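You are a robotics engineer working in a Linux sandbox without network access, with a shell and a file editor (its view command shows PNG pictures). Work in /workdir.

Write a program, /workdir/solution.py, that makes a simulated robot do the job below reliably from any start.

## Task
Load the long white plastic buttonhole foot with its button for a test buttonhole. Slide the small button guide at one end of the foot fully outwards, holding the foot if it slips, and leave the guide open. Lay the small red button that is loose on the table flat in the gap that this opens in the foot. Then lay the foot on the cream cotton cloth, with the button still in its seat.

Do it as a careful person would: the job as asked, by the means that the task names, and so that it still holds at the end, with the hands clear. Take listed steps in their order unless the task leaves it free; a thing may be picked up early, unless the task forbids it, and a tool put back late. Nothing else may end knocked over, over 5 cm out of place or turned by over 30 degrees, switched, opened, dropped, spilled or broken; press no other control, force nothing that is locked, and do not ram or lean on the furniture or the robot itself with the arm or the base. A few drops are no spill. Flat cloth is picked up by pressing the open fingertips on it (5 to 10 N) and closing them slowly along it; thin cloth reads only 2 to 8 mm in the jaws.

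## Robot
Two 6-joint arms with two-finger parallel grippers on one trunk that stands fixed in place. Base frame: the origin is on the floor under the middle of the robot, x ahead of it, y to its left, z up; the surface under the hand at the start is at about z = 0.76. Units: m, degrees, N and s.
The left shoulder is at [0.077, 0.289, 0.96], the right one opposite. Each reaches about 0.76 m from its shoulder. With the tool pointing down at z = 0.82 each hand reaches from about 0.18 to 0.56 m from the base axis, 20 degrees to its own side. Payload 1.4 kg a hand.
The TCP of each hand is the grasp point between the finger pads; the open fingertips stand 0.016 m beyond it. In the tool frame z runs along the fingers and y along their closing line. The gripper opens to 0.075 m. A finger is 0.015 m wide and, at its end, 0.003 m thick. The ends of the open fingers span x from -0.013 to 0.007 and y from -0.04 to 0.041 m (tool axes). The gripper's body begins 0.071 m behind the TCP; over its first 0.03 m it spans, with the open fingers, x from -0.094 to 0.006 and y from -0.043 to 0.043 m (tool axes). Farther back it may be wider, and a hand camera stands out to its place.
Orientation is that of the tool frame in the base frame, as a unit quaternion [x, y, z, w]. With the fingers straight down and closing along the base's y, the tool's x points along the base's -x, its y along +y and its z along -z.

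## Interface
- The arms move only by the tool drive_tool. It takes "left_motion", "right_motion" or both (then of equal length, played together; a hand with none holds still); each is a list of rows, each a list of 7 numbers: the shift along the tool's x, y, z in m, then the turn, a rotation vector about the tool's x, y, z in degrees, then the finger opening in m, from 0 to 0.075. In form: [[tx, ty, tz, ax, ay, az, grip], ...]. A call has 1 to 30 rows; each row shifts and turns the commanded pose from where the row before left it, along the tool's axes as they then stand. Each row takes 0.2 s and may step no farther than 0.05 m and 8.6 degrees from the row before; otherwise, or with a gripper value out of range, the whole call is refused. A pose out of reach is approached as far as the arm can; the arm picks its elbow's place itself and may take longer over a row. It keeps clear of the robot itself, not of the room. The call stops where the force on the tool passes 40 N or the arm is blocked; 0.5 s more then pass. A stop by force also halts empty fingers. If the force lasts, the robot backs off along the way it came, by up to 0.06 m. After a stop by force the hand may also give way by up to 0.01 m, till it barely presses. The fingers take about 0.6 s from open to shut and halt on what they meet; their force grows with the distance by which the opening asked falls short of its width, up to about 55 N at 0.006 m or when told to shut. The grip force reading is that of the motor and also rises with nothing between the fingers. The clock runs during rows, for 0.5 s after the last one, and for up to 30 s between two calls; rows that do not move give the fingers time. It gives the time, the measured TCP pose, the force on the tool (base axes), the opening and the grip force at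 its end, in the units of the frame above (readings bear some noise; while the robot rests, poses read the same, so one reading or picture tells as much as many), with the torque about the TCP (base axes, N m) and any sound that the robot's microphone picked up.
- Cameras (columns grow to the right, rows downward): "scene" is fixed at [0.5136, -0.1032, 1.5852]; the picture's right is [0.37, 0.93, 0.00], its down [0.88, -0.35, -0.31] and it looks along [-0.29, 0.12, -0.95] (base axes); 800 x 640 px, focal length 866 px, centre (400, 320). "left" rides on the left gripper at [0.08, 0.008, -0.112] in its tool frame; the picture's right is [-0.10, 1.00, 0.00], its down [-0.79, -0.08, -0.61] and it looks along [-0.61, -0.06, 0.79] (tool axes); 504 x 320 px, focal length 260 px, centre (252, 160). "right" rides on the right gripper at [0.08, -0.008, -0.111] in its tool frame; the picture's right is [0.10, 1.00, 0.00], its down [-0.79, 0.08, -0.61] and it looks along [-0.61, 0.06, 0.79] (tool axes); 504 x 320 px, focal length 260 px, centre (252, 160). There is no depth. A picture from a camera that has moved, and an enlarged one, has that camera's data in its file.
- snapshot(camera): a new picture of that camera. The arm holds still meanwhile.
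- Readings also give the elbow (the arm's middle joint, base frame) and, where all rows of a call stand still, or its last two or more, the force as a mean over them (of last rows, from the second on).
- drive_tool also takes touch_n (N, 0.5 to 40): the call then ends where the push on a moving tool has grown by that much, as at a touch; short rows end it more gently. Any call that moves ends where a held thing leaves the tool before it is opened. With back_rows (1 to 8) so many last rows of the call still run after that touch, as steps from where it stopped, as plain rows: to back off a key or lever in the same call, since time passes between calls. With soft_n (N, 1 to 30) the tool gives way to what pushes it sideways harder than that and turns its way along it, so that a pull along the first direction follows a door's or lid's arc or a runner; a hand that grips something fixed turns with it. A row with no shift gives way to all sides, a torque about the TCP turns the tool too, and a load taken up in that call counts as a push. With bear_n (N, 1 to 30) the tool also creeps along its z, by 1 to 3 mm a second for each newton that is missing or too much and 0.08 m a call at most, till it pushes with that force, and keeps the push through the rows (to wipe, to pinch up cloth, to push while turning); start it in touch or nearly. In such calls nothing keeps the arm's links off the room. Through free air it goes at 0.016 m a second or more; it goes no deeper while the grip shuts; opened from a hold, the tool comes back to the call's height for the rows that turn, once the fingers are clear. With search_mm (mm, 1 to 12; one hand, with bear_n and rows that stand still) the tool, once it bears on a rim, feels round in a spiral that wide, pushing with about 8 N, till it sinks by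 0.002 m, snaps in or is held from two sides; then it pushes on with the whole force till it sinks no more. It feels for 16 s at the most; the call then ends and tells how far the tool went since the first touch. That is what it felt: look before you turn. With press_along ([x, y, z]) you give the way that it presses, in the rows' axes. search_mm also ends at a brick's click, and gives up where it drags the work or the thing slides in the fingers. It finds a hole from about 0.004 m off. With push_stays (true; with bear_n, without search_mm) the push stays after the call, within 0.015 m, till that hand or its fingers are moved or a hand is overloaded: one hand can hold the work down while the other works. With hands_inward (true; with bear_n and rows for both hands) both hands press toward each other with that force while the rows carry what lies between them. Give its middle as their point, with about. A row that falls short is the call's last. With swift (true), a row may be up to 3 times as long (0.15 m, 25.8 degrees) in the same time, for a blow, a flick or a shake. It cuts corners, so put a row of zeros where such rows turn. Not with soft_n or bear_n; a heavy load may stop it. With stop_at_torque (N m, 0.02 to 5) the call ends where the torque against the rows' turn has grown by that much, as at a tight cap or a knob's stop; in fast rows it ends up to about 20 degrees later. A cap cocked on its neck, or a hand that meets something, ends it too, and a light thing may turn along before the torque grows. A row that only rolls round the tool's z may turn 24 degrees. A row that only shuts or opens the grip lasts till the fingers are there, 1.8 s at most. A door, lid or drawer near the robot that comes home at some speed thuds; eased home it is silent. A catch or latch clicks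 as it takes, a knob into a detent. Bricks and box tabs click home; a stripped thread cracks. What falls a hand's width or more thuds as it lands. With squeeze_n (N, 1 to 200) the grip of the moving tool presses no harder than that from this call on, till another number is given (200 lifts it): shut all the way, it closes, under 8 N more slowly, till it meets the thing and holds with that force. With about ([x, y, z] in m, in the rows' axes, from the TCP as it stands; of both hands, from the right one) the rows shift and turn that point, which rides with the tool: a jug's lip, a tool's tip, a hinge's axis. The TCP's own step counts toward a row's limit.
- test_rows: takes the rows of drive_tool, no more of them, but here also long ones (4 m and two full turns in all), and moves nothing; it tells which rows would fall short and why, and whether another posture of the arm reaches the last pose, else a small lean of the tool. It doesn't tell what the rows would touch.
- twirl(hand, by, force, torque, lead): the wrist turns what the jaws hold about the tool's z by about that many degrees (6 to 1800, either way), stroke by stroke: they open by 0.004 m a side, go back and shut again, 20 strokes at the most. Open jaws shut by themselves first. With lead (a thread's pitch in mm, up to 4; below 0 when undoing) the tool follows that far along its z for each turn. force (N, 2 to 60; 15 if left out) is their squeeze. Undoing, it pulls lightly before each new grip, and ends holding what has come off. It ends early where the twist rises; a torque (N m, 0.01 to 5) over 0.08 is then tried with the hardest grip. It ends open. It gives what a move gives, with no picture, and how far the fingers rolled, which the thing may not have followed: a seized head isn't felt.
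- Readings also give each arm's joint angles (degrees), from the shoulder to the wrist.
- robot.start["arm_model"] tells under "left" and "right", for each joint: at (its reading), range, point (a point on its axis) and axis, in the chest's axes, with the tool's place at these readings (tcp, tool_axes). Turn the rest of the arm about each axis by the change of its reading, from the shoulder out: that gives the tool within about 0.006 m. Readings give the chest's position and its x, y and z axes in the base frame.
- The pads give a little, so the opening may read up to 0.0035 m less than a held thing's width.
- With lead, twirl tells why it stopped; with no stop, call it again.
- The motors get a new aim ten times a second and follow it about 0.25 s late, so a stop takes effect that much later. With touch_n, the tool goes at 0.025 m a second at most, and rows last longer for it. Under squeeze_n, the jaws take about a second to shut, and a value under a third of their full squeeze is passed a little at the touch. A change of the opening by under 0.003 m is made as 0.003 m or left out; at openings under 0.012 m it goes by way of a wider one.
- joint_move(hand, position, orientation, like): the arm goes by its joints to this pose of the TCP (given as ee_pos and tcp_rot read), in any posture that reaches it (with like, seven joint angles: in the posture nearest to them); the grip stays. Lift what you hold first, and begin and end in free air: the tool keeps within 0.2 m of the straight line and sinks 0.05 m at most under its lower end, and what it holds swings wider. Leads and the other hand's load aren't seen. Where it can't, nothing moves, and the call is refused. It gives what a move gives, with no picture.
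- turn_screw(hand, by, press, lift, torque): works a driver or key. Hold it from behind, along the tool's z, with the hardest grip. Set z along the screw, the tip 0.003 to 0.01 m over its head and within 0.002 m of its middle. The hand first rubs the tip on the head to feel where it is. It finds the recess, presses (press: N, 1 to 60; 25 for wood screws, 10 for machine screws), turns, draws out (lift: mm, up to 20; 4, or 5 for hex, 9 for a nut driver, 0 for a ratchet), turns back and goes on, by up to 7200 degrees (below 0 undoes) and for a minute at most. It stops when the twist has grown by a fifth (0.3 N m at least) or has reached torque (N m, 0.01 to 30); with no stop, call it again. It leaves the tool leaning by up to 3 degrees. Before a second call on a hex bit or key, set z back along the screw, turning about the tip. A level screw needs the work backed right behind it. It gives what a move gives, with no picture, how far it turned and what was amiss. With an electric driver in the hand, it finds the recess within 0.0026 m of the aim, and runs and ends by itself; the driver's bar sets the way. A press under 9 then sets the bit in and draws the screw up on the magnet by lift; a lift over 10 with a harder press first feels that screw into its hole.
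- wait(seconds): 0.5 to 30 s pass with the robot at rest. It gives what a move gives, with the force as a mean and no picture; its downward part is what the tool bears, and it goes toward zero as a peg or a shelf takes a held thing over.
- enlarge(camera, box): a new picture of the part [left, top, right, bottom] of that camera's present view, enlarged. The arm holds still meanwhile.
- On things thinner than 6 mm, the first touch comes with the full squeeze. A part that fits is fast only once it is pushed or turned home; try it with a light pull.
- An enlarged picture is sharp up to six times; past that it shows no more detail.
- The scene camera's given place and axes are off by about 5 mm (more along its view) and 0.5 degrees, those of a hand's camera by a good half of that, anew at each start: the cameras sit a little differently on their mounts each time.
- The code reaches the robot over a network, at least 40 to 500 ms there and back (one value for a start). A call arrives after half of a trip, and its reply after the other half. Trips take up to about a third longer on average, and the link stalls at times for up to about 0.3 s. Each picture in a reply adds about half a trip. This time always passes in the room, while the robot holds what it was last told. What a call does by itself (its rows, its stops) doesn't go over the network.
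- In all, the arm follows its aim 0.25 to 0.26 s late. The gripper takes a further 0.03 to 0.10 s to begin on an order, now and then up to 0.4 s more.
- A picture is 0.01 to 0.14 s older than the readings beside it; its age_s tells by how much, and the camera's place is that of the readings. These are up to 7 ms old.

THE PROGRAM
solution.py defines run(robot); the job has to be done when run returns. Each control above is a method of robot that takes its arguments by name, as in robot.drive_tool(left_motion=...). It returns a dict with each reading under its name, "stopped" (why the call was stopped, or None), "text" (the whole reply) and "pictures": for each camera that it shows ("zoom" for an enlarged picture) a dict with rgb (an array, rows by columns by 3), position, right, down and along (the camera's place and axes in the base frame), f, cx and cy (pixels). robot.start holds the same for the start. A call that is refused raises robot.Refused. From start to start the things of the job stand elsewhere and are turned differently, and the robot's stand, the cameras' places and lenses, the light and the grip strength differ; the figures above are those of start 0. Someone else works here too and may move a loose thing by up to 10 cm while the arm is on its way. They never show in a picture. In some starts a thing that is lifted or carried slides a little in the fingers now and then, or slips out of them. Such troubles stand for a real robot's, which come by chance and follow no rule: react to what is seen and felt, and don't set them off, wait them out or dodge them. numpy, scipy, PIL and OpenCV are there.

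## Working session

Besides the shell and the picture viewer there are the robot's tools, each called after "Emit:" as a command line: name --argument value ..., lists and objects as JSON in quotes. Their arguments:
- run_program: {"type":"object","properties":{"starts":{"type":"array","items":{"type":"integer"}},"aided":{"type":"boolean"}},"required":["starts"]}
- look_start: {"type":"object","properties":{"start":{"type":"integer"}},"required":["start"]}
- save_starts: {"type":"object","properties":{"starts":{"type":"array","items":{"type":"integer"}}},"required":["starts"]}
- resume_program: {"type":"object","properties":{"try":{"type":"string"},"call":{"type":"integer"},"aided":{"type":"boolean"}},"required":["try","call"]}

Start 0 reads:
clock: 0.0
left_ee_pos: [0.3169, 0.103, 0.9263]
left_tcp_rot: [0.002, 1.0, -0.005, 0.001]
left_ft_force: [0.2, 0.2, -0.3]
left_torque: [0.0, -0.01, 0.0]
left_finger_gap: 0.075
left_gripper_force: 0.1
left_joint angles: [33.1, 19.8, 0.0, 93.5, 66.3, 89.6, 32.8]
left_elbow: [0.1521, 0.2402, 1.2081]
right_ee_pos: [0.3401, -0.1992, 0.9538]
right_tcp_rot: [0.001, 1.0, 0.003, 0.0]
right_ft_force: [0.2, 0.4, 0.0]
right_torque: [0.02, 0.03, 0.02]
right_finger_gap: 0.075
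right_gripper_force: 0.1
right_joint angles: [17.1, 14.8, 0.0, 93.8, 71.2, 89.6, 17.1]
right_elbow: [0.144, -0.274, 1.215]
chest position: [-0.0001, 0.0001, 0.96]
chest axes: [[1.0, -0.0002, 0.0], [0.0002, 1.0, 0.0], [0.0, 0.0, 1.0]]
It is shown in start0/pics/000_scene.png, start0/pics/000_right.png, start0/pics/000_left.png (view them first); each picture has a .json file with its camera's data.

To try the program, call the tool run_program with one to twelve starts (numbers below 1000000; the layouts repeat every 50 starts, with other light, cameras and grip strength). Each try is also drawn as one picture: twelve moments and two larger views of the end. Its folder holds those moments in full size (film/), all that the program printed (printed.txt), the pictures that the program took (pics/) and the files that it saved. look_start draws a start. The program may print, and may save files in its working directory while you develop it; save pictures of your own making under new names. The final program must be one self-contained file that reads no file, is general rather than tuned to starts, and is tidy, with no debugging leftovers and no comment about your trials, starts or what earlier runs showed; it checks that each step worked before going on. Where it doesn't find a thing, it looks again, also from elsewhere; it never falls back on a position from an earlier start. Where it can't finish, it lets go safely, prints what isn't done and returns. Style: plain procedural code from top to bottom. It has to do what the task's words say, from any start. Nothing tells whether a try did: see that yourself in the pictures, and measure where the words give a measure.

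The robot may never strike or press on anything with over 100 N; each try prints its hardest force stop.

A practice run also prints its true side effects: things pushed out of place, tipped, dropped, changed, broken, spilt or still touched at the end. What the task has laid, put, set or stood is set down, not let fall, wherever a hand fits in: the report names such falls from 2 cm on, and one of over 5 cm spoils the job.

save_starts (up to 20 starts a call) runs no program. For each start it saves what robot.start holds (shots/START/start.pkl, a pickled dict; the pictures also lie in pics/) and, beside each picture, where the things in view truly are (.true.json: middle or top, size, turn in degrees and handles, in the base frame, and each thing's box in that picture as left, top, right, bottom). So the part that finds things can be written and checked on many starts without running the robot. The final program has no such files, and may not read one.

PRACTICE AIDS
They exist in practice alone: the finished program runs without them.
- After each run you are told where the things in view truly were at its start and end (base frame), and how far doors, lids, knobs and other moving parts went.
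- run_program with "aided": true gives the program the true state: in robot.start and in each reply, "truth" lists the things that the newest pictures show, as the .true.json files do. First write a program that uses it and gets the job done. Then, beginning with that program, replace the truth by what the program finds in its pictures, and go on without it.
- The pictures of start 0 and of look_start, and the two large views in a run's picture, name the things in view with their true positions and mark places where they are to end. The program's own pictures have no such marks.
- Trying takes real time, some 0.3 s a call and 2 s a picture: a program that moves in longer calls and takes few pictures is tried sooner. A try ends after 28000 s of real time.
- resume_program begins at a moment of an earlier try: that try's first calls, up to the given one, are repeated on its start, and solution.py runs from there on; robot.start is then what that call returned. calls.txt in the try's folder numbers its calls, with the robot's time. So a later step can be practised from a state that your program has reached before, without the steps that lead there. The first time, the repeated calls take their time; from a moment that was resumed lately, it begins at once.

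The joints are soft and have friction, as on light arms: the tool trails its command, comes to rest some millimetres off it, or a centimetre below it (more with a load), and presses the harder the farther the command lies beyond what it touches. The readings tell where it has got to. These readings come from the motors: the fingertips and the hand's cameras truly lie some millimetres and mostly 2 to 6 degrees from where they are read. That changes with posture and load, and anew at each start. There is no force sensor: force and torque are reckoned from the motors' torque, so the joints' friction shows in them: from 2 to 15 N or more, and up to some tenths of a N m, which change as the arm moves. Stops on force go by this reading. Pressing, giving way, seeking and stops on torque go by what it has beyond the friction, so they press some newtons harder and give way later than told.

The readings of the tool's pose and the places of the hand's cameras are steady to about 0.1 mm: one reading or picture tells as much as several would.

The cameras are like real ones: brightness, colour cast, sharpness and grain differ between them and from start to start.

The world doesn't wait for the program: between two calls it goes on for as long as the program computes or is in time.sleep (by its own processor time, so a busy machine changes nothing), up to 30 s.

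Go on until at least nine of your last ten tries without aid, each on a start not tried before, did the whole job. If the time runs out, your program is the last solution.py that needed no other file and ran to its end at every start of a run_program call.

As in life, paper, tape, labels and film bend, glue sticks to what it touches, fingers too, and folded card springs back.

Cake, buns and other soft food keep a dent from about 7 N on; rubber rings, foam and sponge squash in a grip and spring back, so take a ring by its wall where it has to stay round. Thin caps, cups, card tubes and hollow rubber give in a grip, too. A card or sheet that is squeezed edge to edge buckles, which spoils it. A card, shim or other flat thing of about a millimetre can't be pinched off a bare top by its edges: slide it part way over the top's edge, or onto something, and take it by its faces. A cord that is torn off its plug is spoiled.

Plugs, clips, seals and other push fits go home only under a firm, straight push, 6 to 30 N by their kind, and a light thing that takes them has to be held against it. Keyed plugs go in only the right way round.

```bash
cd /workdir; ls -laR . | head -50; cat start0/pics/*.json; nproc; python3 -V
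```

```text
.:
total 16
drwxr-xr-x  4 agent agent 4096 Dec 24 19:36 .
drwxr-xr-x 22 root  root  4096 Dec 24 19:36 ..
drwxr-xr-x  2 agent agent 4096 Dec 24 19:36 pics
drwxr-xr-x  3 agent agent 4096 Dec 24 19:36 start0

./pics:
total 8
drwxr-xr-x 2 agent agent 4096 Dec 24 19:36 .
drwxr-xr-x 4 agent agent 4096 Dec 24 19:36 ..

./start0:
total 12
drwxr-xr-x 3 agent agent 4096 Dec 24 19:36 .
drwxr-xr-x 4 agent agent 4096 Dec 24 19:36 ..
drwxr-xr-x 2 agent agent 4096 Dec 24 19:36 pics

./start0/pics:
total 1272
drwxr-xr-x 2 agent agent   4096 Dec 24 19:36 .
drwxr-xr-x 3 agent agent   4096 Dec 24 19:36 ..
-rw-r--r-- 1 agent agent    198 Jan  1  1970 000_left.json
-rw-r--r-- 1 agent agent 224344 Jan  1  1970 000_left.png
-rw-r--r-- 1 agent agent    198 Jan  1  1970 000_right.json
-rw-r--r-- 1 agent agent 257672 Jan  1  1970 000_right.png
-rw-r--r-- 1 agent agent    198 Jan  1  1970 000_scene.json
-rw-r--r-- 1 agent agent 794988 Jan  1  1970 000_scene.png
{"position": [0.2361, 0.1118, 1.0373], "right": [0.1014, 0.9949, -0.007], "down": [0.785, -0.0756, 0.6149], "along": [0.6111, -0.0677, -0.7886], "f": 260.0, "cx": 252.0, "cy": 160.0, "age_s": 0.049}{"position": [0.2595, -0.2074, 1.0657], "right": [-0.0969, 0.9952, 0.0093], "down": [0.7858, 0.0707, 0.6143], "along": [0.6107, 0.0669, -0.789], "f": 260.0, "cx": 252.0, "cy": 160.0, "age_s": 0.049}{"position": [0.5136, -0.1032, 1.5852], "right": [0.3707, 0.9288, 0.0], "down": [0.8816, -0.3519, -0.3146], "along": [-0.2921, 0.1166, -0.9492], "f": 866.3, "cx": 400.0, "cy": 320.0, "age_s": 0.015}2
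Python 3.13.15
```

View /workdir/start0/pics/000_scene.png

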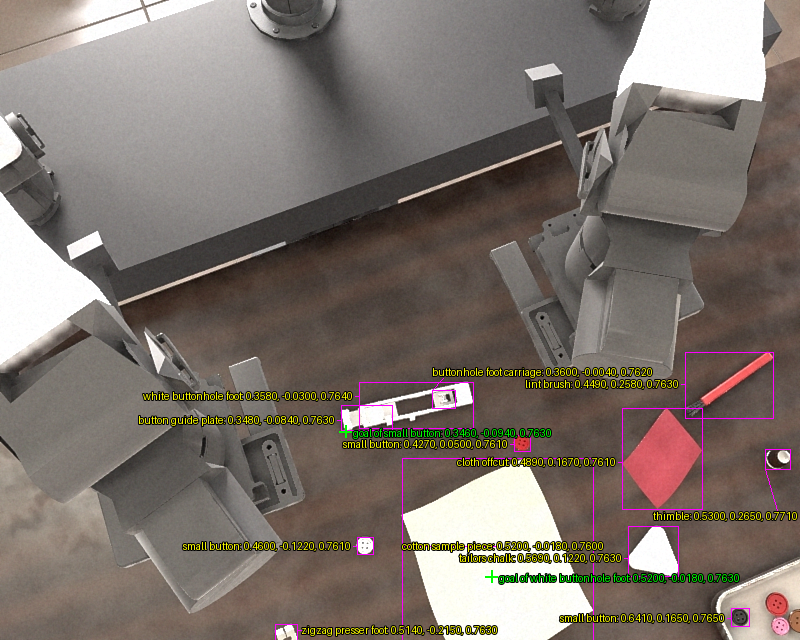

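View /workdir/start0/pics/000_right.png

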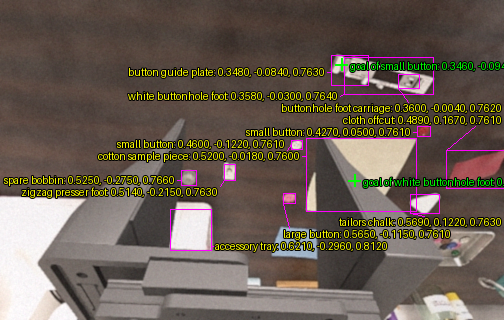

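View /workdir/start0/pics/000_left.png

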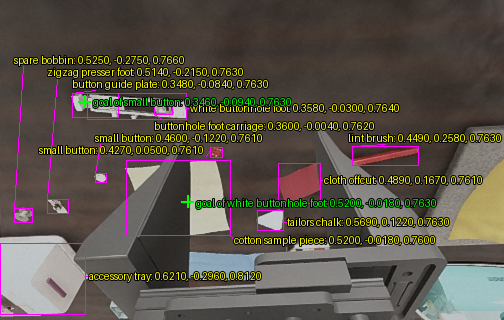

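Emit:
save_starts --starts '[0,1,2,3,4,5,6,7,8,9,10,11,12,13,14,15,16,17,18,19]'

```text
shots/0: start.pkl, pics/000_scene.true.json, pics/000_right.true.json, pics/000_left.true.json
shots/1: start.pkl, pics/000_scene.true.json, pics/000_right.true.json, pics/000_left.true.json
shots/2: start.pkl, pics/000_scene.true.json, pics/000_right.true.json, pics/000_left.true.json
shots/3: start.pkl, pics/000_scene.true.json, pics/000_right.true.json, pics/000_left.true.json
shots/4: start.pkl, pics/000_scene.true.json, pics/000_right.true.json, pics/000_left.true.json
shots/5: start.pkl, pics/000_scene.true.json, pics/000_right.true.json, pics/000_left.true.json
shots/6: start.pkl, pics/000_scene.true.json, pics/000_right.true.json, pics/000_left.true.json
shots/7: start.pkl, pics/000_scene.true.json, pics/000_right.true.json, pics/000_left.true.json
shots/8: start.pkl, pics/000_scene.true.json, pics/000_right.true.json, pics/000_left.true.json
shots/9: start.pkl, pics/000_scene.true.json, pics/000_right.true.json, pics/000_left.true.json
shots/10: start.pkl, pics/000_scene.true.json, pics/000_right.true.json, pics/000_left.true.json
shots/11: start.pkl, pics/000_scene.true.json, pics/000_right.true.json, pics/000_left.true.json
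shots/12: start.pkl, pics/000_scene.true.json, pics/000_right.true.json, pics/000_left.true.json
shots/13: start.pkl, pics/000_scene.true.json, pics/000_right.true.json, pics/000_left.true.json
shots/14: start.pkl, pics/000_scene.true.json, pics/000_right.true.json, pics/000_left.true.json
shots/15: start.pkl, pics/000_scene.true.json, pics/000_right.true.json, pics/000_left.true.json
shots/16: start.pkl, pics/000_scene.true.json, pics/000_right.true.json, pics/000_left.true.json
shots/17: start.pkl, pics/000_scene.true.json, pics/000_right.true.json, pics/000_left.true.json
shots/18: start.pkl, pics/000_scene.true.json, pics/000_right.true.json, pics/000_left.true.json
shots/19: start.pkl, pics/000_scene.true.json, pics/000_right.true.json, pics/000_left.true.json
```

```bash
cd /workdir; ls -R shots/0; cat shots/0/pics/000_scene.true.json; echo; python3 -c "
import pickle
s=pickle.load(open('shots/0/start.pkl','rb'))
for k,v in s.items():
    if k=='pictures':
        for c,p in v.items(): print(c,{a:(b if a!='rgb' else b.shape) for a,b in p.items()})
    else: print(k,repr(v))
"
```

```text
shots/0:
pics
start.pkl

shots/0/pics:
000_left.json
000_left.png
000_left.true.json
000_right.json
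000_right.png
000_right.true.json
000_scene.json
000_scene.png
000_scene.true.json
{"time_s": 0.0, "things": [{"name": "button guide plate", "centre": [0.348, -0.084, 0.763], "handles": [[0.345, -0.097, 0.766]], "moves": "slides", "axis": [-0.15, -0.99, 0.0], "now": 0.012, "shut_open": [0.012, 0.028], "box": [341, 405, 392, 430]}, {"name": "small button", "centre": [0.427, 0.05, 0.761], "size": [0.015, 0.015, 0.003], "yaw": -37.0, "tilt": 0, "foot_top_z": [0.76, 0.763], "box": [514, 435, 530, 451]}, {"name": "button seat", "top": [0.346, -0.094, 0.763], "size": [0.024, 0.024], "yaw": 171.0}, {"name": "white buttonhole foot", "centre": [0.358, -0.03, 0.764], "size": [0.024, 0.107, 0.009], "yaw": 171.0, "tilt": 0, "foot_top_z": [0.76, 0.769], "box": [359, 382, 473, 428]}, {"name": "cotton sample piece", "centre": [0.52, -0.018, 0.76], "corners": [[0.594, -0.08, 0.761], [0.588, 0.047, 0.76], [0.441, 0.047, 0.761], [0.447, -0.081, 0.76]], "top_z": 0.761, "own_corners": [[0.441, 0.047, 0.761], [0.447, -0.081, 0.76], [0.594, -0.08, 0.761], [0.588, 0.047, 0.76]], "lies_open": 1.0, "box": [402, 458, 593, 640]}, {"name": "buttonhole foot carriage", "centre": [0.36, -0.004, 0.762], "moves": "slides", "axis": [-0.15, -0.99, 0.0], "now": -0.0, "shut_open": [0.0, 0.034], "box": [432, 390, 455, 408]}, {"name": "small button", "centre": [0.46, -0.122, 0.761], "size": [0.015, 0.015, 0.003], "yaw": -27.0, "tilt": 0, "foot_top_z": [0.76, 0.763], "box": [357, 537, 373, 554]}, {"name": "cloth offcut", "centre": [0.489, 0.167, 0.761], "corners": [[0.529, 0.142, 0.76], [0.497, 0.205, 0.76], [0.448, 0.193, 0.76], [0.48, 0.13, 0.76]], "top_z": 0.763, "own_corners": [[0.448, 0.193, 0.76], [0.48, 0.13, 0.76], [0.529, 0.142, 0.76], [0.497, 0.205, 0.76]], "lies_open": 1.0, "box": [622, 408, 702, 509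]}, {"name": "lint brush", "centre": [0.449, 0.258, 0.763], "size": [0.103, 0.01, 0.007], "yaw": -78.0, "tilt": 0, "foot_top_z": [0.76, 0.767], "box": [685, 352, 773, 418]}, {"name": "zigzag presser foot", "centre": [0.514, -0.215, 0.763], "size": [0.016, 0.031, 0.006], "yaw": -90.0, "tilt": 0, "foot_top_z": [0.76, 0.766], "box": [275, 624, 297, 640]}, {"name": "spare bobbin", "centre": [0.525, -0.275, 0.766], "size": [0.02, 0.02, 0.012], "yaw": -52.0, "tilt": 0, "foot_top_z": [0.76, 0.771]}, {"name": "tailors chalk", "centre": [0.569, 0.122, 0.763], "size": [0.045, 0.04, 0.007], "yaw": -64.0, "tilt": 0, "foot_top_z": [0.76, 0.767], "box": [628, 526, 678, 576]}, {"name": "thimble", "centre": [0.53, 0.265, 0.771], "size": [0.018, 0.017, 0.021], "yaw": -90.0, "tilt": 0, "foot_top_z": [0.76, 0.781], "box": [765, 449, 790, 469]}, {"name": "large button", "centre": [0.565, -0.115, 0.761], "size": [0.02, 0.02, 0.003], "yaw": -77.0, "tilt": 0, "foot_top_z": [0.76, 0.763]}, {"name": "accessory tray", "centre": [0.621, -0.296, 0.812], "handles": [[0.637, -0.241, 0.827]], "moves": "slides", "axis": [0.0, 1.0, 0.0], "now": 0.0, "shut_open": [0.0, 0.1]}, {"name": "small button", "centre": [0.641, 0.165, 0.765], "size": [0.015, 0.015, 0.003], "yaw": -11.0, "tilt": 0, "foot_top_z": [0.764, 0.767], "box": [731, 608, 749, 626]}]}
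stopped None
text 'clock: 0.0\nleft_ee_pos: [0.3169, 0.103, 0.9263]\nleft_tcp_rot: [0.002, 1.0, -0.005, 0.001]\nleft_ft_force: [0.2, 0.2, -0.3]\nleft_torque: [0.0, -0.01, 0.0]\nleft_finger_gap: 0.075\nleft_gripper_force: 0.1\nleft_joint angles: [33.1, 19.8, 0.0, 93.5, 66.3, 89.6, 32.8]\nleft_elbow: [0.1521, 0.2402, 1.2081]\nright_ee_pos: [0.3401, -0.1992, 0.9538]\nright_tcp_rot: [0.001, 1.0, 0.003, 0.0]\nright_ft_force: [0.2, 0.4, 0.0]\nright_torque: [0.02, 0.03, 0.02]\nright_finger_gap: 0.075\nright_gripper_force: 0.1\nright_joint angles: [17.1, 14.8, 0.0, 93.8, 71.2, 89.6, 17.1]\nright_elbow: [0.144, -0.274, 1.215]\nchest position: [-0.0001, 0.0001, 0.96]\nchest axes: [[1.0, -0.0002, 0.0], [0.0002, 1.0, 0.0], [0.0, 0.0, 1.0]]'
clock 0.0
left_ee_pos [0.3169, 0.103, 0.9263]
left_tcp_rot [0.002, 1.0, -0.005, 0.001]
left_ft_force [0.2, 0.2, -0.3]
left_torque [0.0, -0.01, 0.0]
left_finger_gap 0.075
left_gripper_force 0.1
left_joint angles [33.1, 19.8, 0.0, 93.5, 66.3, 89.6, 32.8]
left_elbow [0.1521, 0.2402, 1.2081]
right_ee_pos [0.3401, -0.1992, 0.9538]
right_tcp_rot [0.001, 1.0, 0.003, 0.0]
right_ft_force [0.2, 0.4, 0.0]
right_torque [0.02, 0.03, 0.02]
right_finger_gap 0.075
right_gripper_force 0.1
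right_joint angles [17.1, 14.8, 0.0, 93.8, 71.2, 89.6, 17.1]
right_elbow [0.144, -0.274, 1.215]
chest position [-0.0001, 0.0001, 0.96]
chest axes [[1.0, -0.0002, 0.0], [0.0002, 1.0, 0.0], [0.0, 0.0, 1.0]]
scene {'position': array([ 0.5136, -0.1032,  1.5852]), 'right': array([0.3707, 0.9288, 0.    ]), 'down': array([ 0.8816, -0.3519, -0.3146]), 'along': array([-0.2921,  0.1166, -0.9492]), 'f': 866.3, 'cx': 400.0, 'cy': 320.0, 'age_s': 0.015, 'rgb': (640, 800, 3)}
right {'position': array([ 0.2595, -0.2074,  1.0657]), 'right': array([-0.0969,  0.9952,  0.0093]), 'down': array([0.7858, 0.0707, 0.6143]), 'along': array([ 0.6107,  0.0669, -0.789 ]), 'f': 260.0, 'cx': 252.0, 'cy': 160.0, 'age_s': 0.049, 'rgb': (320, 504, 3)}
left {'position': array([0.2361, 0.1118, 1.0373]), 'right': array([ 0.1014,  0.9949, -0.007 ]), 'down': array([ 0.785 , -0.0756,  0.6149]), 'along': array([ 0.6111, -0.0677, -0.7886]), 'f': 260.0, 'cx': 252.0, 'cy': 160.0, 'age_s': 0.049, 'rgb': (320, 504, 3)}
arm_model {'left': {'at': [33.05, 19.77, 0.0, 93.53, 66.34, 89.6, 32.83], 'range': [[-148.0, 173.0], [-88.0, 118.0], [0.0, 0.0], [2.0, 175.0], [-88.0, 88.0], [2.0, 178.0], [-118.0, 118.0]], 'point': [[0.06, 0.3, -0.0409], [0.0767, 0.2891, 0.0], [0.0767, 0.2891, 0.0], [0.1516, 0.2404, 0.2484], [0.3601, 0.1047, 0.2067], [0.3936, 0.0829, 0.1329], [0.3605, 0.1041, 0.0974]], 'axis': [[0.0, 0.0, -1.0], [0.5454, 0.8382, 0.0], [0.0, 0.0, 0.0], [0.5454, 0.8382, 0.0], [0.5454, 0.8382, 0.0], [0.8381, -0.5454, 0.0063], [-0.0015, 0.0093, 1.0]], 'slides': [False, False, False, False, False, False, False], 'tcp': [0.3167, 0.1031, -0.0337], 'tool_axes': [[-1.0, 0.004, -0.0015], [0.004, 1.0, -0.0093], [0.0015, -0.0093, -1.0]]}, 'right': {'at': [17.06, 14.81, 0.0, 93.78, 71.24, 89.6, 17.11], 'range': [[-148.0, 173.0],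 [-88.0, 118.0], [0.0, 0.0], [2.0, 175.0], [-88.0, 88.0], [2.0, 178.0], [-118.0, 118.0]], 'point': [[0.06, -0.3, -0.0409], [0.0791, -0.2941, 0.0], [0.0791, -0.2941, 0.0], [0.1436, -0.2743, 0.2552], [0.3839, -0.2005, 0.234], [0.4219, -0.1889, 0.1601], [0.3842, -0.2002, 0.1247]], 'axis': [[0.0, 0.0, 1.0], [-0.2934, 0.956, 0.0], [0.0, 0.0, 0.0], [-0.2934, 0.956, 0.0], [-0.2934, 0.956, 0.0], [-0.956, -0.2934, -0.0029], [0.0007, 0.0075, -1.0]], 'slides': [False, False, False, False, False, False, False], 'tcp': [0.3403, -0.1992, -0.0063], 'tool_axes': [[-1.0, 0.0008, -0.0007], [0.0008, 1.0, 0.0075], [0.0007, 0.0075, -1.0]]}}
```

Emit:
save_starts --starts '[20,21,22,23,24,25,26,27,28,29,30,31,32,33,34,35,36,37,38,39]'

```text
shots/20: start.pkl, pics/000_scene.true.json, pics/000_right.true.json, pics/000_left.true.json
shots/21: start.pkl, pics/000_scene.true.json, pics/000_right.true.json, pics/000_left.true.json
shots/22: start.pkl, pics/000_scene.true.json, pics/000_right.true.json, pics/000_left.true.json
shots/23: start.pkl, pics/000_scene.true.json, pics/000_right.true.json, pics/000_left.true.json
shots/24: start.pkl, pics/000_scene.true.json, pics/000_right.true.json, pics/000_left.true.json
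shots/25: start.pkl, pics/000_scene.true.json, pics/000_right.true.json, pics/000_left.true.json
shots/26: start.pkl, pics/000_scene.true.json, pics/000_right.true.json, pics/000_left.true.json
shots/27: start.pkl, pics/000_scene.true.json, pics/000_right.true.json, pics/000_left.true.json
shots/28: start.pkl, pics/000_scene.true.json, pics/000_right.true.json, pics/000_left.true.json
shots/29: start.pkl, pics/000_scene.true.json, pics/000_right.true.json, pics/000_left.true.json
shots/30: start.pkl, pics/000_scene.true.json, pics/000_right.true.json, pics/000_left.true.json
shots/31: start.pkl, pics/000_scene.true.json, pics/000_right.true.json, pics/000_left.true.json
shots/32: start.pkl, pics/000_scene.true.json, pics/000_right.true.json, pics/000_left.true.json
shots/33: start.pkl, pics/000_scene.true.json, pics/000_right.true.json, pics/000_left.true.json
shots/34: start.pkl, pics/000_scene.true.json, pics/000_right.true.json, pics/000_left.true.json
shots/35: start.pkl, pics/000_scene.true.json, pics/000_right.true.json, pics/000_left.true.json
shots/36: start.pkl, pics/000_scene.true.json, pics/000_right.true.json, pics/000_left.true.json
shots/37: start.pkl, pics/000_scene.true.json, pics/000_right.true.json, pics/000_left.true.json
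shots/38: start.pkl, pics/000_scene.true.json, pics/000_right.true.json, pics/000_left.true.json
shots/39: start.pkl, pics/000_scene.true.json, pics/000_right.true.json, pics/000_left.true.json
```

```bash
cd /workdir; cat > tl.py <<'E'
import json,pickle,numpy as np
for s in range(40):
    T={}
    for c in ['scene','left','right']:
        for t in json.load(open(f'shots/{s}/pics/000_{c}.true.json'))['things']:
            T.setdefault((t['name'],str(t.get('centre'))),t)
    L=list(T.values())
    g=lambda n:[t for t in L if t['name']==n]
    f=g('white buttonhole foot')[0];gd=g('button guide plate')[0];c=g('cotton sample piece')[0];ca=g('buttonhole foot carriage')
    st=pickle.load(open(f'shots/{s}/start.pkl','rb'))
    print(s,'foot',f['centre'],f['size'],f['yaw'],'ax',gd['axis'][:2],gd['now'],gd['shut_open'],'car',ca[0]['now'] if ca else None,'cl',c['centre'],'btn',[(b['centre'],b['size'][0]) for b in g('small button')])
E
python3 tl.py
python3 -c "
from PIL import Image
import pickle
for k in range(4):
    W=Image.new('RGB',(2000,1280))
    for i in range(10):
        s=k*10+i
        st=pickle.load(open(f'shots/{s}/start.pkl','rb'))
        W.paste(Image.fromarray(st['pictures']['scene']['rgb']).resize((500,400)),((i%4)*500,(i//4)*400))
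    W.save(f'pics/m{k}.png')
"
```

```text
0 foot [0.358, -0.03, 0.764] [0.024, 0.107, 0.009] 171.0 ax [-0.15, -0.99] 0.012 [0.012, 0.028] car -0.0 cl [0.52, -0.018, 0.76] btn [([0.427, 0.05, 0.761], 0.015), ([0.46, -0.122, 0.761], 0.015), ([0.641, 0.165, 0.765], 0.015)]
1 foot [0.377, 0.022, 0.764] [0.024, 0.107, 0.009] -144.0 ax [0.59, -0.81] 0.012 [0.012, 0.028] car -0.0 cl [0.52, -0.018, 0.76] btn [([0.364, 0.129, 0.761], 0.015), ([0.46, -0.122, 0.761], 0.015)]
2 foot [0.286, -0.048, 0.764] [0.024, 0.107, 0.009] -133.0 ax [0.74, -0.68] 0.012 [0.012, 0.028] car -0.0 cl [0.47, -0.018, 0.76] btn [([0.297, 0.072, 0.761], 0.015), ([0.41, -0.122, 0.761], 0.015), ([0.591, 0.165, 0.765], 0.015)]
3 foot [0.335, -0.031, 0.764] [0.024, 0.107, 0.009] 77.0 ax [-0.97, 0.23] 0.012 [0.012, 0.028] car -0.0 cl [0.52, -0.068, 0.76] btn [([0.384, 0.087, 0.761], 0.015), ([0.46, -0.172, 0.761], 0.015)]
4 foot [0.352, -0.001, 0.764] [0.024, 0.107, 0.009] 4.0 ax [-0.07, 1.0] 0.012 [0.012, 0.028] car -0.0 cl [0.47, -0.018, 0.76] btn [([0.302, 0.039, 0.761], 0.015), ([0.41, -0.122, 0.761], 0.015), ([0.591, 0.165, 0.765], 0.015)]
5 foot [0.329, 0.037, 0.765] [0.024, 0.107, 0.009] -119.0 ax [0.87, -0.49] 0.012 [0.012, 0.028] car 0.0 cl [0.47, -0.018, 0.76] btn [([0.367, 0.097, 0.761], 0.015), ([0.41, -0.122, 0.761], 0.015), ([0.591, 0.165, 0.765], 0.015)]
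6 foot [0.337, -0.056, 0.764] [0.024, 0.107, 0.009] 29.0 ax [-0.49, 0.87] 0.012 [0.012, 0.028] car -0.0 cl [0.52, -0.068, 0.76] btn [([0.406, 0.01, 0.761], 0.015), ([0.46, -0.172, 0.761], 0.015)]
7 foot [0.386, -0.023, 0.764] [0.024, 0.107, 0.009] -162.0 ax [0.31, -0.95] 0.012 [0.012, 0.028] car -0.0 cl [0.57, -0.068, 0.76] btn [([0.478, 0.045, 0.761], 0.015), ([0.51, -0.172, 0.761], 0.015)]
8 foot [0.35, -0.014, 0.764] [0.024, 0.107, 0.009] -86.0 ax [1.0, 0.06] 0.012 [0.012, 0.028] car -0.0 cl [0.52, -0.068, 0.76] btn [([0.382, 0.032, 0.761], 0.015), ([0.46, -0.172, 0.761], 0.015), ([0.641, 0.115, 0.765], 0.015), ([0.661, 0.144, 0.765], 0.015)]
9 foot [0.382, -0.047, 0.764] [0.024, 0.107, 0.009] 86.0 ax [-1.0, 0.06] 0.012 [0.012, 0.028] car -0.0 cl [0.57, -0.018, 0.76] btn [([0.378, 0.063, 0.761], 0.015), ([0.51, -0.122, 0.761], 0.015)]
10 foot [0.284, -0.032, 0.764] [0.024, 0.107, 0.009] 180.0 ax [-0.01, -1.0] 0.012 [0.012, 0.028] car -0.0 cl [0.47, -0.068, 0.76] btn [([0.359, 0.008, 0.761], 0.015), ([0.41, -0.172, 0.761], 0.015)]
11 foot [0.321, -0.028, 0.764] [0.024, 0.107, 0.009] -142.0 ax [0.62, -0.79] 0.012 [0.012, 0.028] car -0.0 cl [0.52, -0.018, 0.76] btn [([0.399, 0.06, 0.761], 0.015), ([0.46, -0.122, 0.761], 0.015)]
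12 foot [0.376, 0.056, 0.764] [0.024, 0.107, 0.009] -1.0 ax [0.02, 1.0] 0.012 [0.012, 0.028] car -0.0 cl [0.57, 0.032, 0.76] btn [([0.484, 0.166, 0.761], 0.015), ([0.51, -0.072, 0.761], 0.015), ([0.691, 0.215, 0.765], 0.015)]
13 foot [0.351, 0.045, 0.764] [0.024, 0.107, 0.009] 51.0 ax [-0.78, 0.63] 0.012 [0.012, 0.028] car -0.0 cl [0.52, 0.032, 0.76] btn [([0.333, 0.143, 0.761], 0.015), ([0.46, -0.072, 0.761], 0.015), ([0.641, 0.215, 0.765], 0.015)]
14 foot [0.433, 0.033, 0.764] [0.024, 0.107, 0.009] -154.0 ax [0.44, -0.9] 0.012 [0.012, 0.028] car -0.0 cl [0.57, -0.018, 0.76] btn [([0.372, 0.086, 0.761], 0.015), ([0.51, -0.122, 0.761], 0.015), ([0.691, 0.165, 0.765], 0.015)]
15 foot [0.375, 0.044, 0.764] [0.024, 0.107, 0.009] -44.0 ax [0.7, 0.72] 0.012 [0.012, 0.028] car -0.0 cl [0.52, 0.032, 0.76] btn [([0.399, 0.151, 0.761], 0.015), ([0.46, -0.072, 0.761], 0.015), ([0.641, 0.215, 0.765], 0.015)]
16 foot [0.285, -0.069, 0.764] [0.024, 0.107, 0.009] -154.0 ax [0.44, -0.9] 0.012 [0.012, 0.028] car -0.0 cl [0.47, -0.068, 0.76] btn [([0.364, 0.029, 0.761], 0.015), ([0.41, -0.172, 0.761], 0.015)]
17 foot [0.395, -0.045, 0.764] [0.024, 0.107, 0.009] -20.0 ax [0.35, 0.94] 0.012 [0.012, 0.028] car -0.0 cl [0.57, -0.018, 0.76] btn [([0.422, 0.049, 0.761], 0.015), ([0.51, -0.122, 0.761], 0.015)]
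18 foot [0.337, -0.027, 0.764] [0.024, 0.107, 0.009] 32.0 ax [-0.53, 0.85] 0.012 [0.012, 0.028] car -0.0 cl [0.52, -0.018, 0.76] btn [([0.413, 0.074, 0.761], 0.015), ([0.641, 0.165, 0.765], 0.015), ([0.46, -0.122, 0.761], 0.015), ([0.663, 0.231, 0.765], 0.015), ([0.661, 0.194, 0.765], 0.015)]
19 foot [0.36, -0.109, 0.764] [0.024, 0.107, 0.009] -98.0 ax [0.99, -0.14] 0.012 [0.012, 0.028] car -0.0 cl [0.52, -0.068, 0.76] btn [([0.344, -0.01, 0.761], 0.015), ([0.46, -0.172, 0.761], 0.015)]
20 foot [0.32, -0.025, 0.764] [0.024, 0.107, 0.009] 156.0 ax [-0.41, -0.91] 0.012 [0.012, 0.028] car -0.0 cl [0.47, -0.018, 0.76] btn [([0.276, 0.059, 0.761], 0.015), ([0.41, -0.122, 0.761], 0.015)]
21 foot [0.322, 0.016, 0.764] [0.024, 0.107, 0.009] -109.0 ax [0.94, -0.33] 0.012 [0.012, 0.028] car -0.0 cl [0.47, -0.018, 0.76] btn [([0.314, 0.064, 0.761], 0.015), ([0.41, -0.122, 0.761], 0.015)]
22 foot [0.405, 0.012, 0.765] [0.024, 0.107, 0.009] -154.0 ax [0.44, -0.9] 0.012 [0.012, 0.028] car -0.0 cl [0.52, -0.068, 0.76] btn [([0.422, 0.099, 0.761], 0.015), ([0.46, -0.172, 0.761], 0.015)]
23 foot [0.34, 0.085, 0.764] [0.024, 0.107, 0.009] 129.0 ax [-0.78, -0.63] 0.012 [0.012, 0.028] car -0.0 cl [0.52, 0.032, 0.76] btn [([0.382, 0.183, 0.761], 0.015), ([0.46, -0.072, 0.761], 0.015), ([0.641, 0.215, 0.765], 0.015)]
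24 foot [0.379, 0.031, 0.765] [0.024, 0.107, 0.009] -109.0 ax [0.94, -0.33] 0.012 [0.012, 0.028] car -0.0 cl [0.52, -0.018, 0.76] btn [([0.434, 0.085, 0.761], 0.015), ([0.46, -0.122, 0.761], 0.015)]
25 foot [0.382, -0.024, 0.764] [0.024, 0.107, 0.009] 122.0 ax [-0.85, -0.53] 0.012 [0.012, 0.028] car -0.0 cl [0.52, -0.018, 0.76] btn [([0.395, 0.08, 0.761], 0.015), ([0.46, -0.122, 0.761], 0.015)]
26 foot [0.399, -0.01, 0.764] [0.024, 0.107, 0.009] 175.0 ax [-0.09, -1.0] 0.012 [0.012, 0.028] car -0.0 cl [0.52, -0.018, 0.76] btn [([0.428, 0.093, 0.761], 0.015), ([0.46, -0.122, 0.761], 0.015), ([0.641, 0.165, 0.765], 0.015), ([0.661, 0.194, 0.765], 0.015)]
27 foot [0.482, 0.129, 0.764] [0.024, 0.107, 0.009] -93.0 ax [1.0, -0.05] 0.012 [0.012, 0.028] car -0.0 cl [0.57, 0.032, 0.76] btn [([0.432, 0.194, 0.761], 0.015), ([0.51, -0.072, 0.761], 0.015), ([0.691, 0.215, 0.765], 0.015)]
28 foot [0.315, 0.044, 0.764] [0.024, 0.107, 0.009] 40.0 ax [-0.64, 0.76] 0.012 [0.012, 0.028] car -0.0 cl [0.47, 0.032, 0.76] btn [([0.374, 0.088, 0.761], 0.015), ([0.41, -0.072, 0.761], 0.015)]
29 foot [0.33, -0.015, 0.764] [0.024, 0.107, 0.009] 13.0 ax [-0.23, 0.97] 0.012 [0.012, 0.028] car -0.0 cl [0.52, -0.068, 0.76] btn [([0.373, 0.038, 0.761], 0.015), ([0.46, -0.172, 0.761], 0.015), ([0.641, 0.115, 0.765], 0.015), ([0.663, 0.181, 0.765], 0.015), ([0.661, 0.144, 0.765], 0.015)]
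30 foot [0.377, 0.038, 0.764] [0.024, 0.107, 0.009] 135.0 ax [-0.71, -0.71] 0.012 [0.012, 0.028] car -0.0 cl [0.52, 0.032, 0.76] btn [([0.35, 0.114, 0.761], 0.015), ([0.46, -0.072, 0.761], 0.015)]
31 foot [0.346, 0.038, 0.764] [0.024, 0.107, 0.009] -20.0 ax [0.34, 0.94] 0.012 [0.012, 0.028] car -0.0 cl [0.52, -0.018, 0.76] btn [([0.416, 0.055, 0.761], 0.015), ([0.46, -0.122, 0.761], 0.015)]
32 foot [0.412, -0.053, 0.764] [0.024, 0.107, 0.009] 146.0 ax [-0.57, -0.82] 0.012 [0.012, 0.028] car -0.0 cl [0.57, -0.068, 0.76] btn [([0.474, 0.064, 0.761], 0.015), ([0.51, -0.172, 0.761], 0.015)]
33 foot [0.324, -0.056, 0.764] [0.024, 0.107, 0.009] -91.0 ax [1.0, -0.02] 0.012 [0.012, 0.028] car -0.0 cl [0.52, -0.068, 0.76] btn [([0.436, 0.046, 0.761], 0.015), ([0.46, -0.172, 0.761], 0.015)]
34 foot [0.468, 0.069, 0.764] [0.024, 0.107, 0.009] 180.0 ax [-0.01, -1.0] 0.012 [0.012, 0.028] car -0.0 cl [0.57, 0.032, 0.76] btn [([0.493, 0.165, 0.761], 0.015), ([0.691, 0.215, 0.765], 0.015), ([0.711, 0.244, 0.765], 0.015), ([0.713, 0.281, 0.765], 0.015)]
35 foot [0.371, 0.02, 0.764] [0.024, 0.107, 0.009] 79.0 ax [-0.98, 0.19] 0.012 [0.012, 0.028] car -0.0 cl [0.52, -0.068, 0.76] btn [([0.436, 0.054, 0.761], 0.015), ([0.46, -0.172, 0.761], 0.015), ([0.661, 0.144, 0.765], 0.015)]
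36 foot [0.385, 0.068, 0.764] [0.024, 0.107, 0.009] -82.0 ax [0.99, 0.14] 0.012 [0.012, 0.028] car -0.0 cl [0.57, 0.032, 0.76] btn [([0.392, 0.175, 0.761], 0.015), ([0.51, -0.072, 0.761], 0.015)]
37 foot [0.407, 0.042, 0.764] [0.024, 0.107, 0.009] -171.0 ax [0.16, -0.99] 0.012 [0.012, 0.028] car -0.0 cl [0.52, 0.032, 0.76] btn [([0.408, 0.119, 0.761], 0.015), ([0.46, -0.072, 0.761], 0.015), ([0.641, 0.215, 0.765], 0.015)]
38 foot [0.417, 0.032, 0.764] [0.024, 0.107, 0.009] -71.0 ax [0.94, 0.33] 0.012 [0.012, 0.028] car -0.0 cl [0.57, -0.018, 0.76] btn [([0.371, 0.101, 0.761], 0.015), ([0.51, -0.122, 0.761], 0.015)]
39 foot [0.312, 0.05, 0.764] [0.024, 0.107, 0.009] 90.0 ax [-1.0, 0.01] 0.012 [0.012, 0.028] car -0.0 cl [0.47, 0.032, 0.76] btn [([0.28, 0.114, 0.761], 0.015), ([0.41, -0.072, 0.761], 0.015)]
```

View /workdir/pics/m0.png

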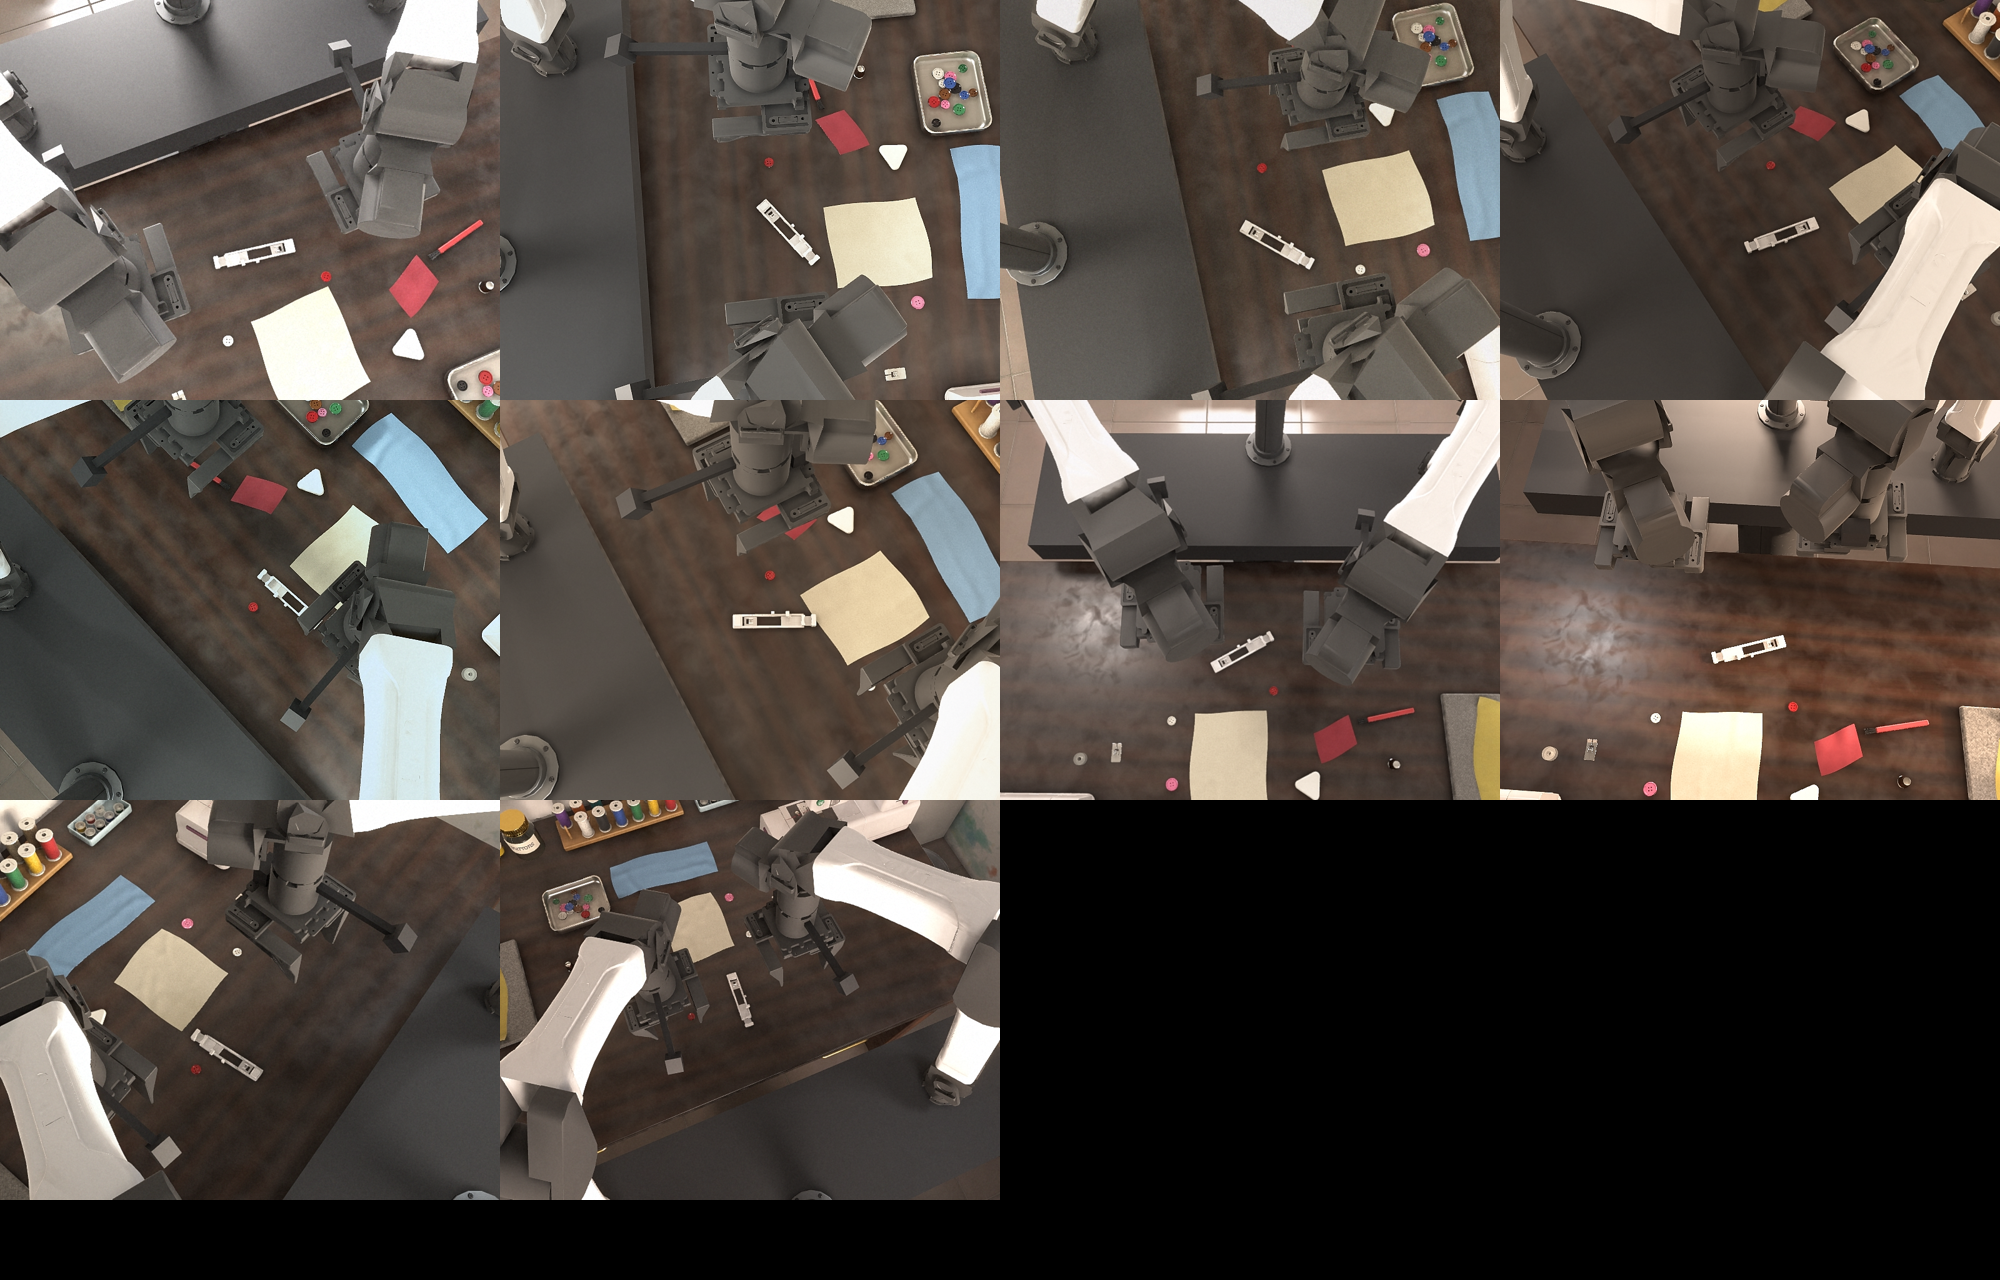

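```bash
cd /workdir; mkdir -p dev; cat > dev/base.py <<'E'
import numpy as np, cv2, pickle
from scipy.spatial.transform import Rotation as Rot
np.set_printoptions(precision=4, suppress=True, linewidth=160)
S = {}
def note(r):
    S['r'] = r
    return r
def pose(h):
    r = S['r']
    return np.array(r[h+'_ee_pos']), Rot.from_quat(r[h+'_tcp_rot']).as_matrix()
def down(yaw, lean=0.0):
    """tool z down; yaw 0: tool x along -x. lean>0: fingers tip toward tool +x"""
    return (Rot.from_euler('z', yaw, degrees=True) * Rot.from_euler('y', 180+lean, degrees=True)).as_matrix()
def init(robot):
    S['robot'] = robot; note(robot.start)
    S['cmd'] = {h: pose(h) for h in ('left','right')}
    S['grip'] = {h: 0.075 for h in ('left','right')}
def rows_to(h, p, R, grip, step=0.04, ang=8.0, n=1):
    p0, R0 = S['cmd'][h]
    rv = Rot.from_matrix(R0.T @ R).as_rotvec()
    n = int(max(n, np.ceil(np.linalg.norm(p-p0)/step), np.ceil(np.degrees(np.linalg.norm(rv))/ang)))
    rows = []; Rc = R0
    for i in range(n):
        rows.append([*map(float, Rc.T @ (p-p0)/n), *map(float, np.degrees(rv)/n), float(grip)])
        Rc = Rc @ Rot.from_rotvec(rv/n).as_matrix()
    return rows
def proj(pic, P):
    d = np.asarray(P) - pic['position']
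    return np.stack([pic['cx']+pic['f']*(d@pic['right'])/(d@pic['along']), pic['cy']+pic['f']*(d@pic['down'])/(d@pic['along'])], -1)
def thing(r, name):
    return [t for t in r['truth'] if t['name']==name]
E
cat > dev/e1.py <<'E'
def go(h, p, R, grip=None, **kw):
    if grip is None: grip = S['grip'][h]
    rows = rows_to(h, np.array(p), R, grip)
    for i in range(0, len(rows), 30):
        r = note(S['robot'].drive_tool(**{h+'_motion': rows[i:i+30]}, **kw))
    S['cmd'][h] = (np.array(p), R); S['grip'][h] = grip
    pp, RR = pose(h)
    print(h, 'cmd', np.array(p), 'err', pp-p, np.degrees(Rot.from_matrix(RR@R.T).as_rotvec()), r['stopped'], r[h+'_ft_force'], r[h+'_joint angles'], list(r['pictures']))
    return r
def run(robot):
    init(robot)
    print(robot.start['truth'])
    f = thing(robot.start, 'white buttonhole foot')[0]
    c = np.array(f['centre'])
    u = proj(robot.start['pictures']['scene'], c)
    r = robot.enlarge(camera='scene', box=[int(u[0]-80), int(u[1]-64), int(u[0]+80), int(u[1]+64)])
    print(r['text']); print({k:(v if k!='rgb' else v.shape) for k,v in r['pictures']['zoom'].items()})
    r = go('right', [0.3,-0.3,0.95], down(0))
    print(r['text'])
    for yaw, off, z in [(0, 0.03, 0.83), (-45,0.03,0.81), (-90, 0.02, 0.80), (45,0.02,0.80)]:
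        R = down(yaw)
        g = np.array([0.348,-0.075,0])
        p = g - R[:,0]*off; p[2] = z
        r = go('left', p, R)
        r = robot.snapshot(camera='left')
        pic = r['pictures']['left']
        u = proj(pic, [0.348,-0.075,0.764])
        print(u)
        r = robot.enlarge(camera='left', box=[int(u[0]-80), max(0,int(u[1]-50)), int(u[0]+80), max(0,int(u[1]-50))+100])
        print({k:(v if k!='rgb' else v.shape) for k,v in r['pictures']['zoom'].items()})
E
cat dev/base.py dev/e1.py > solution.py
```

```text
(no output)
```

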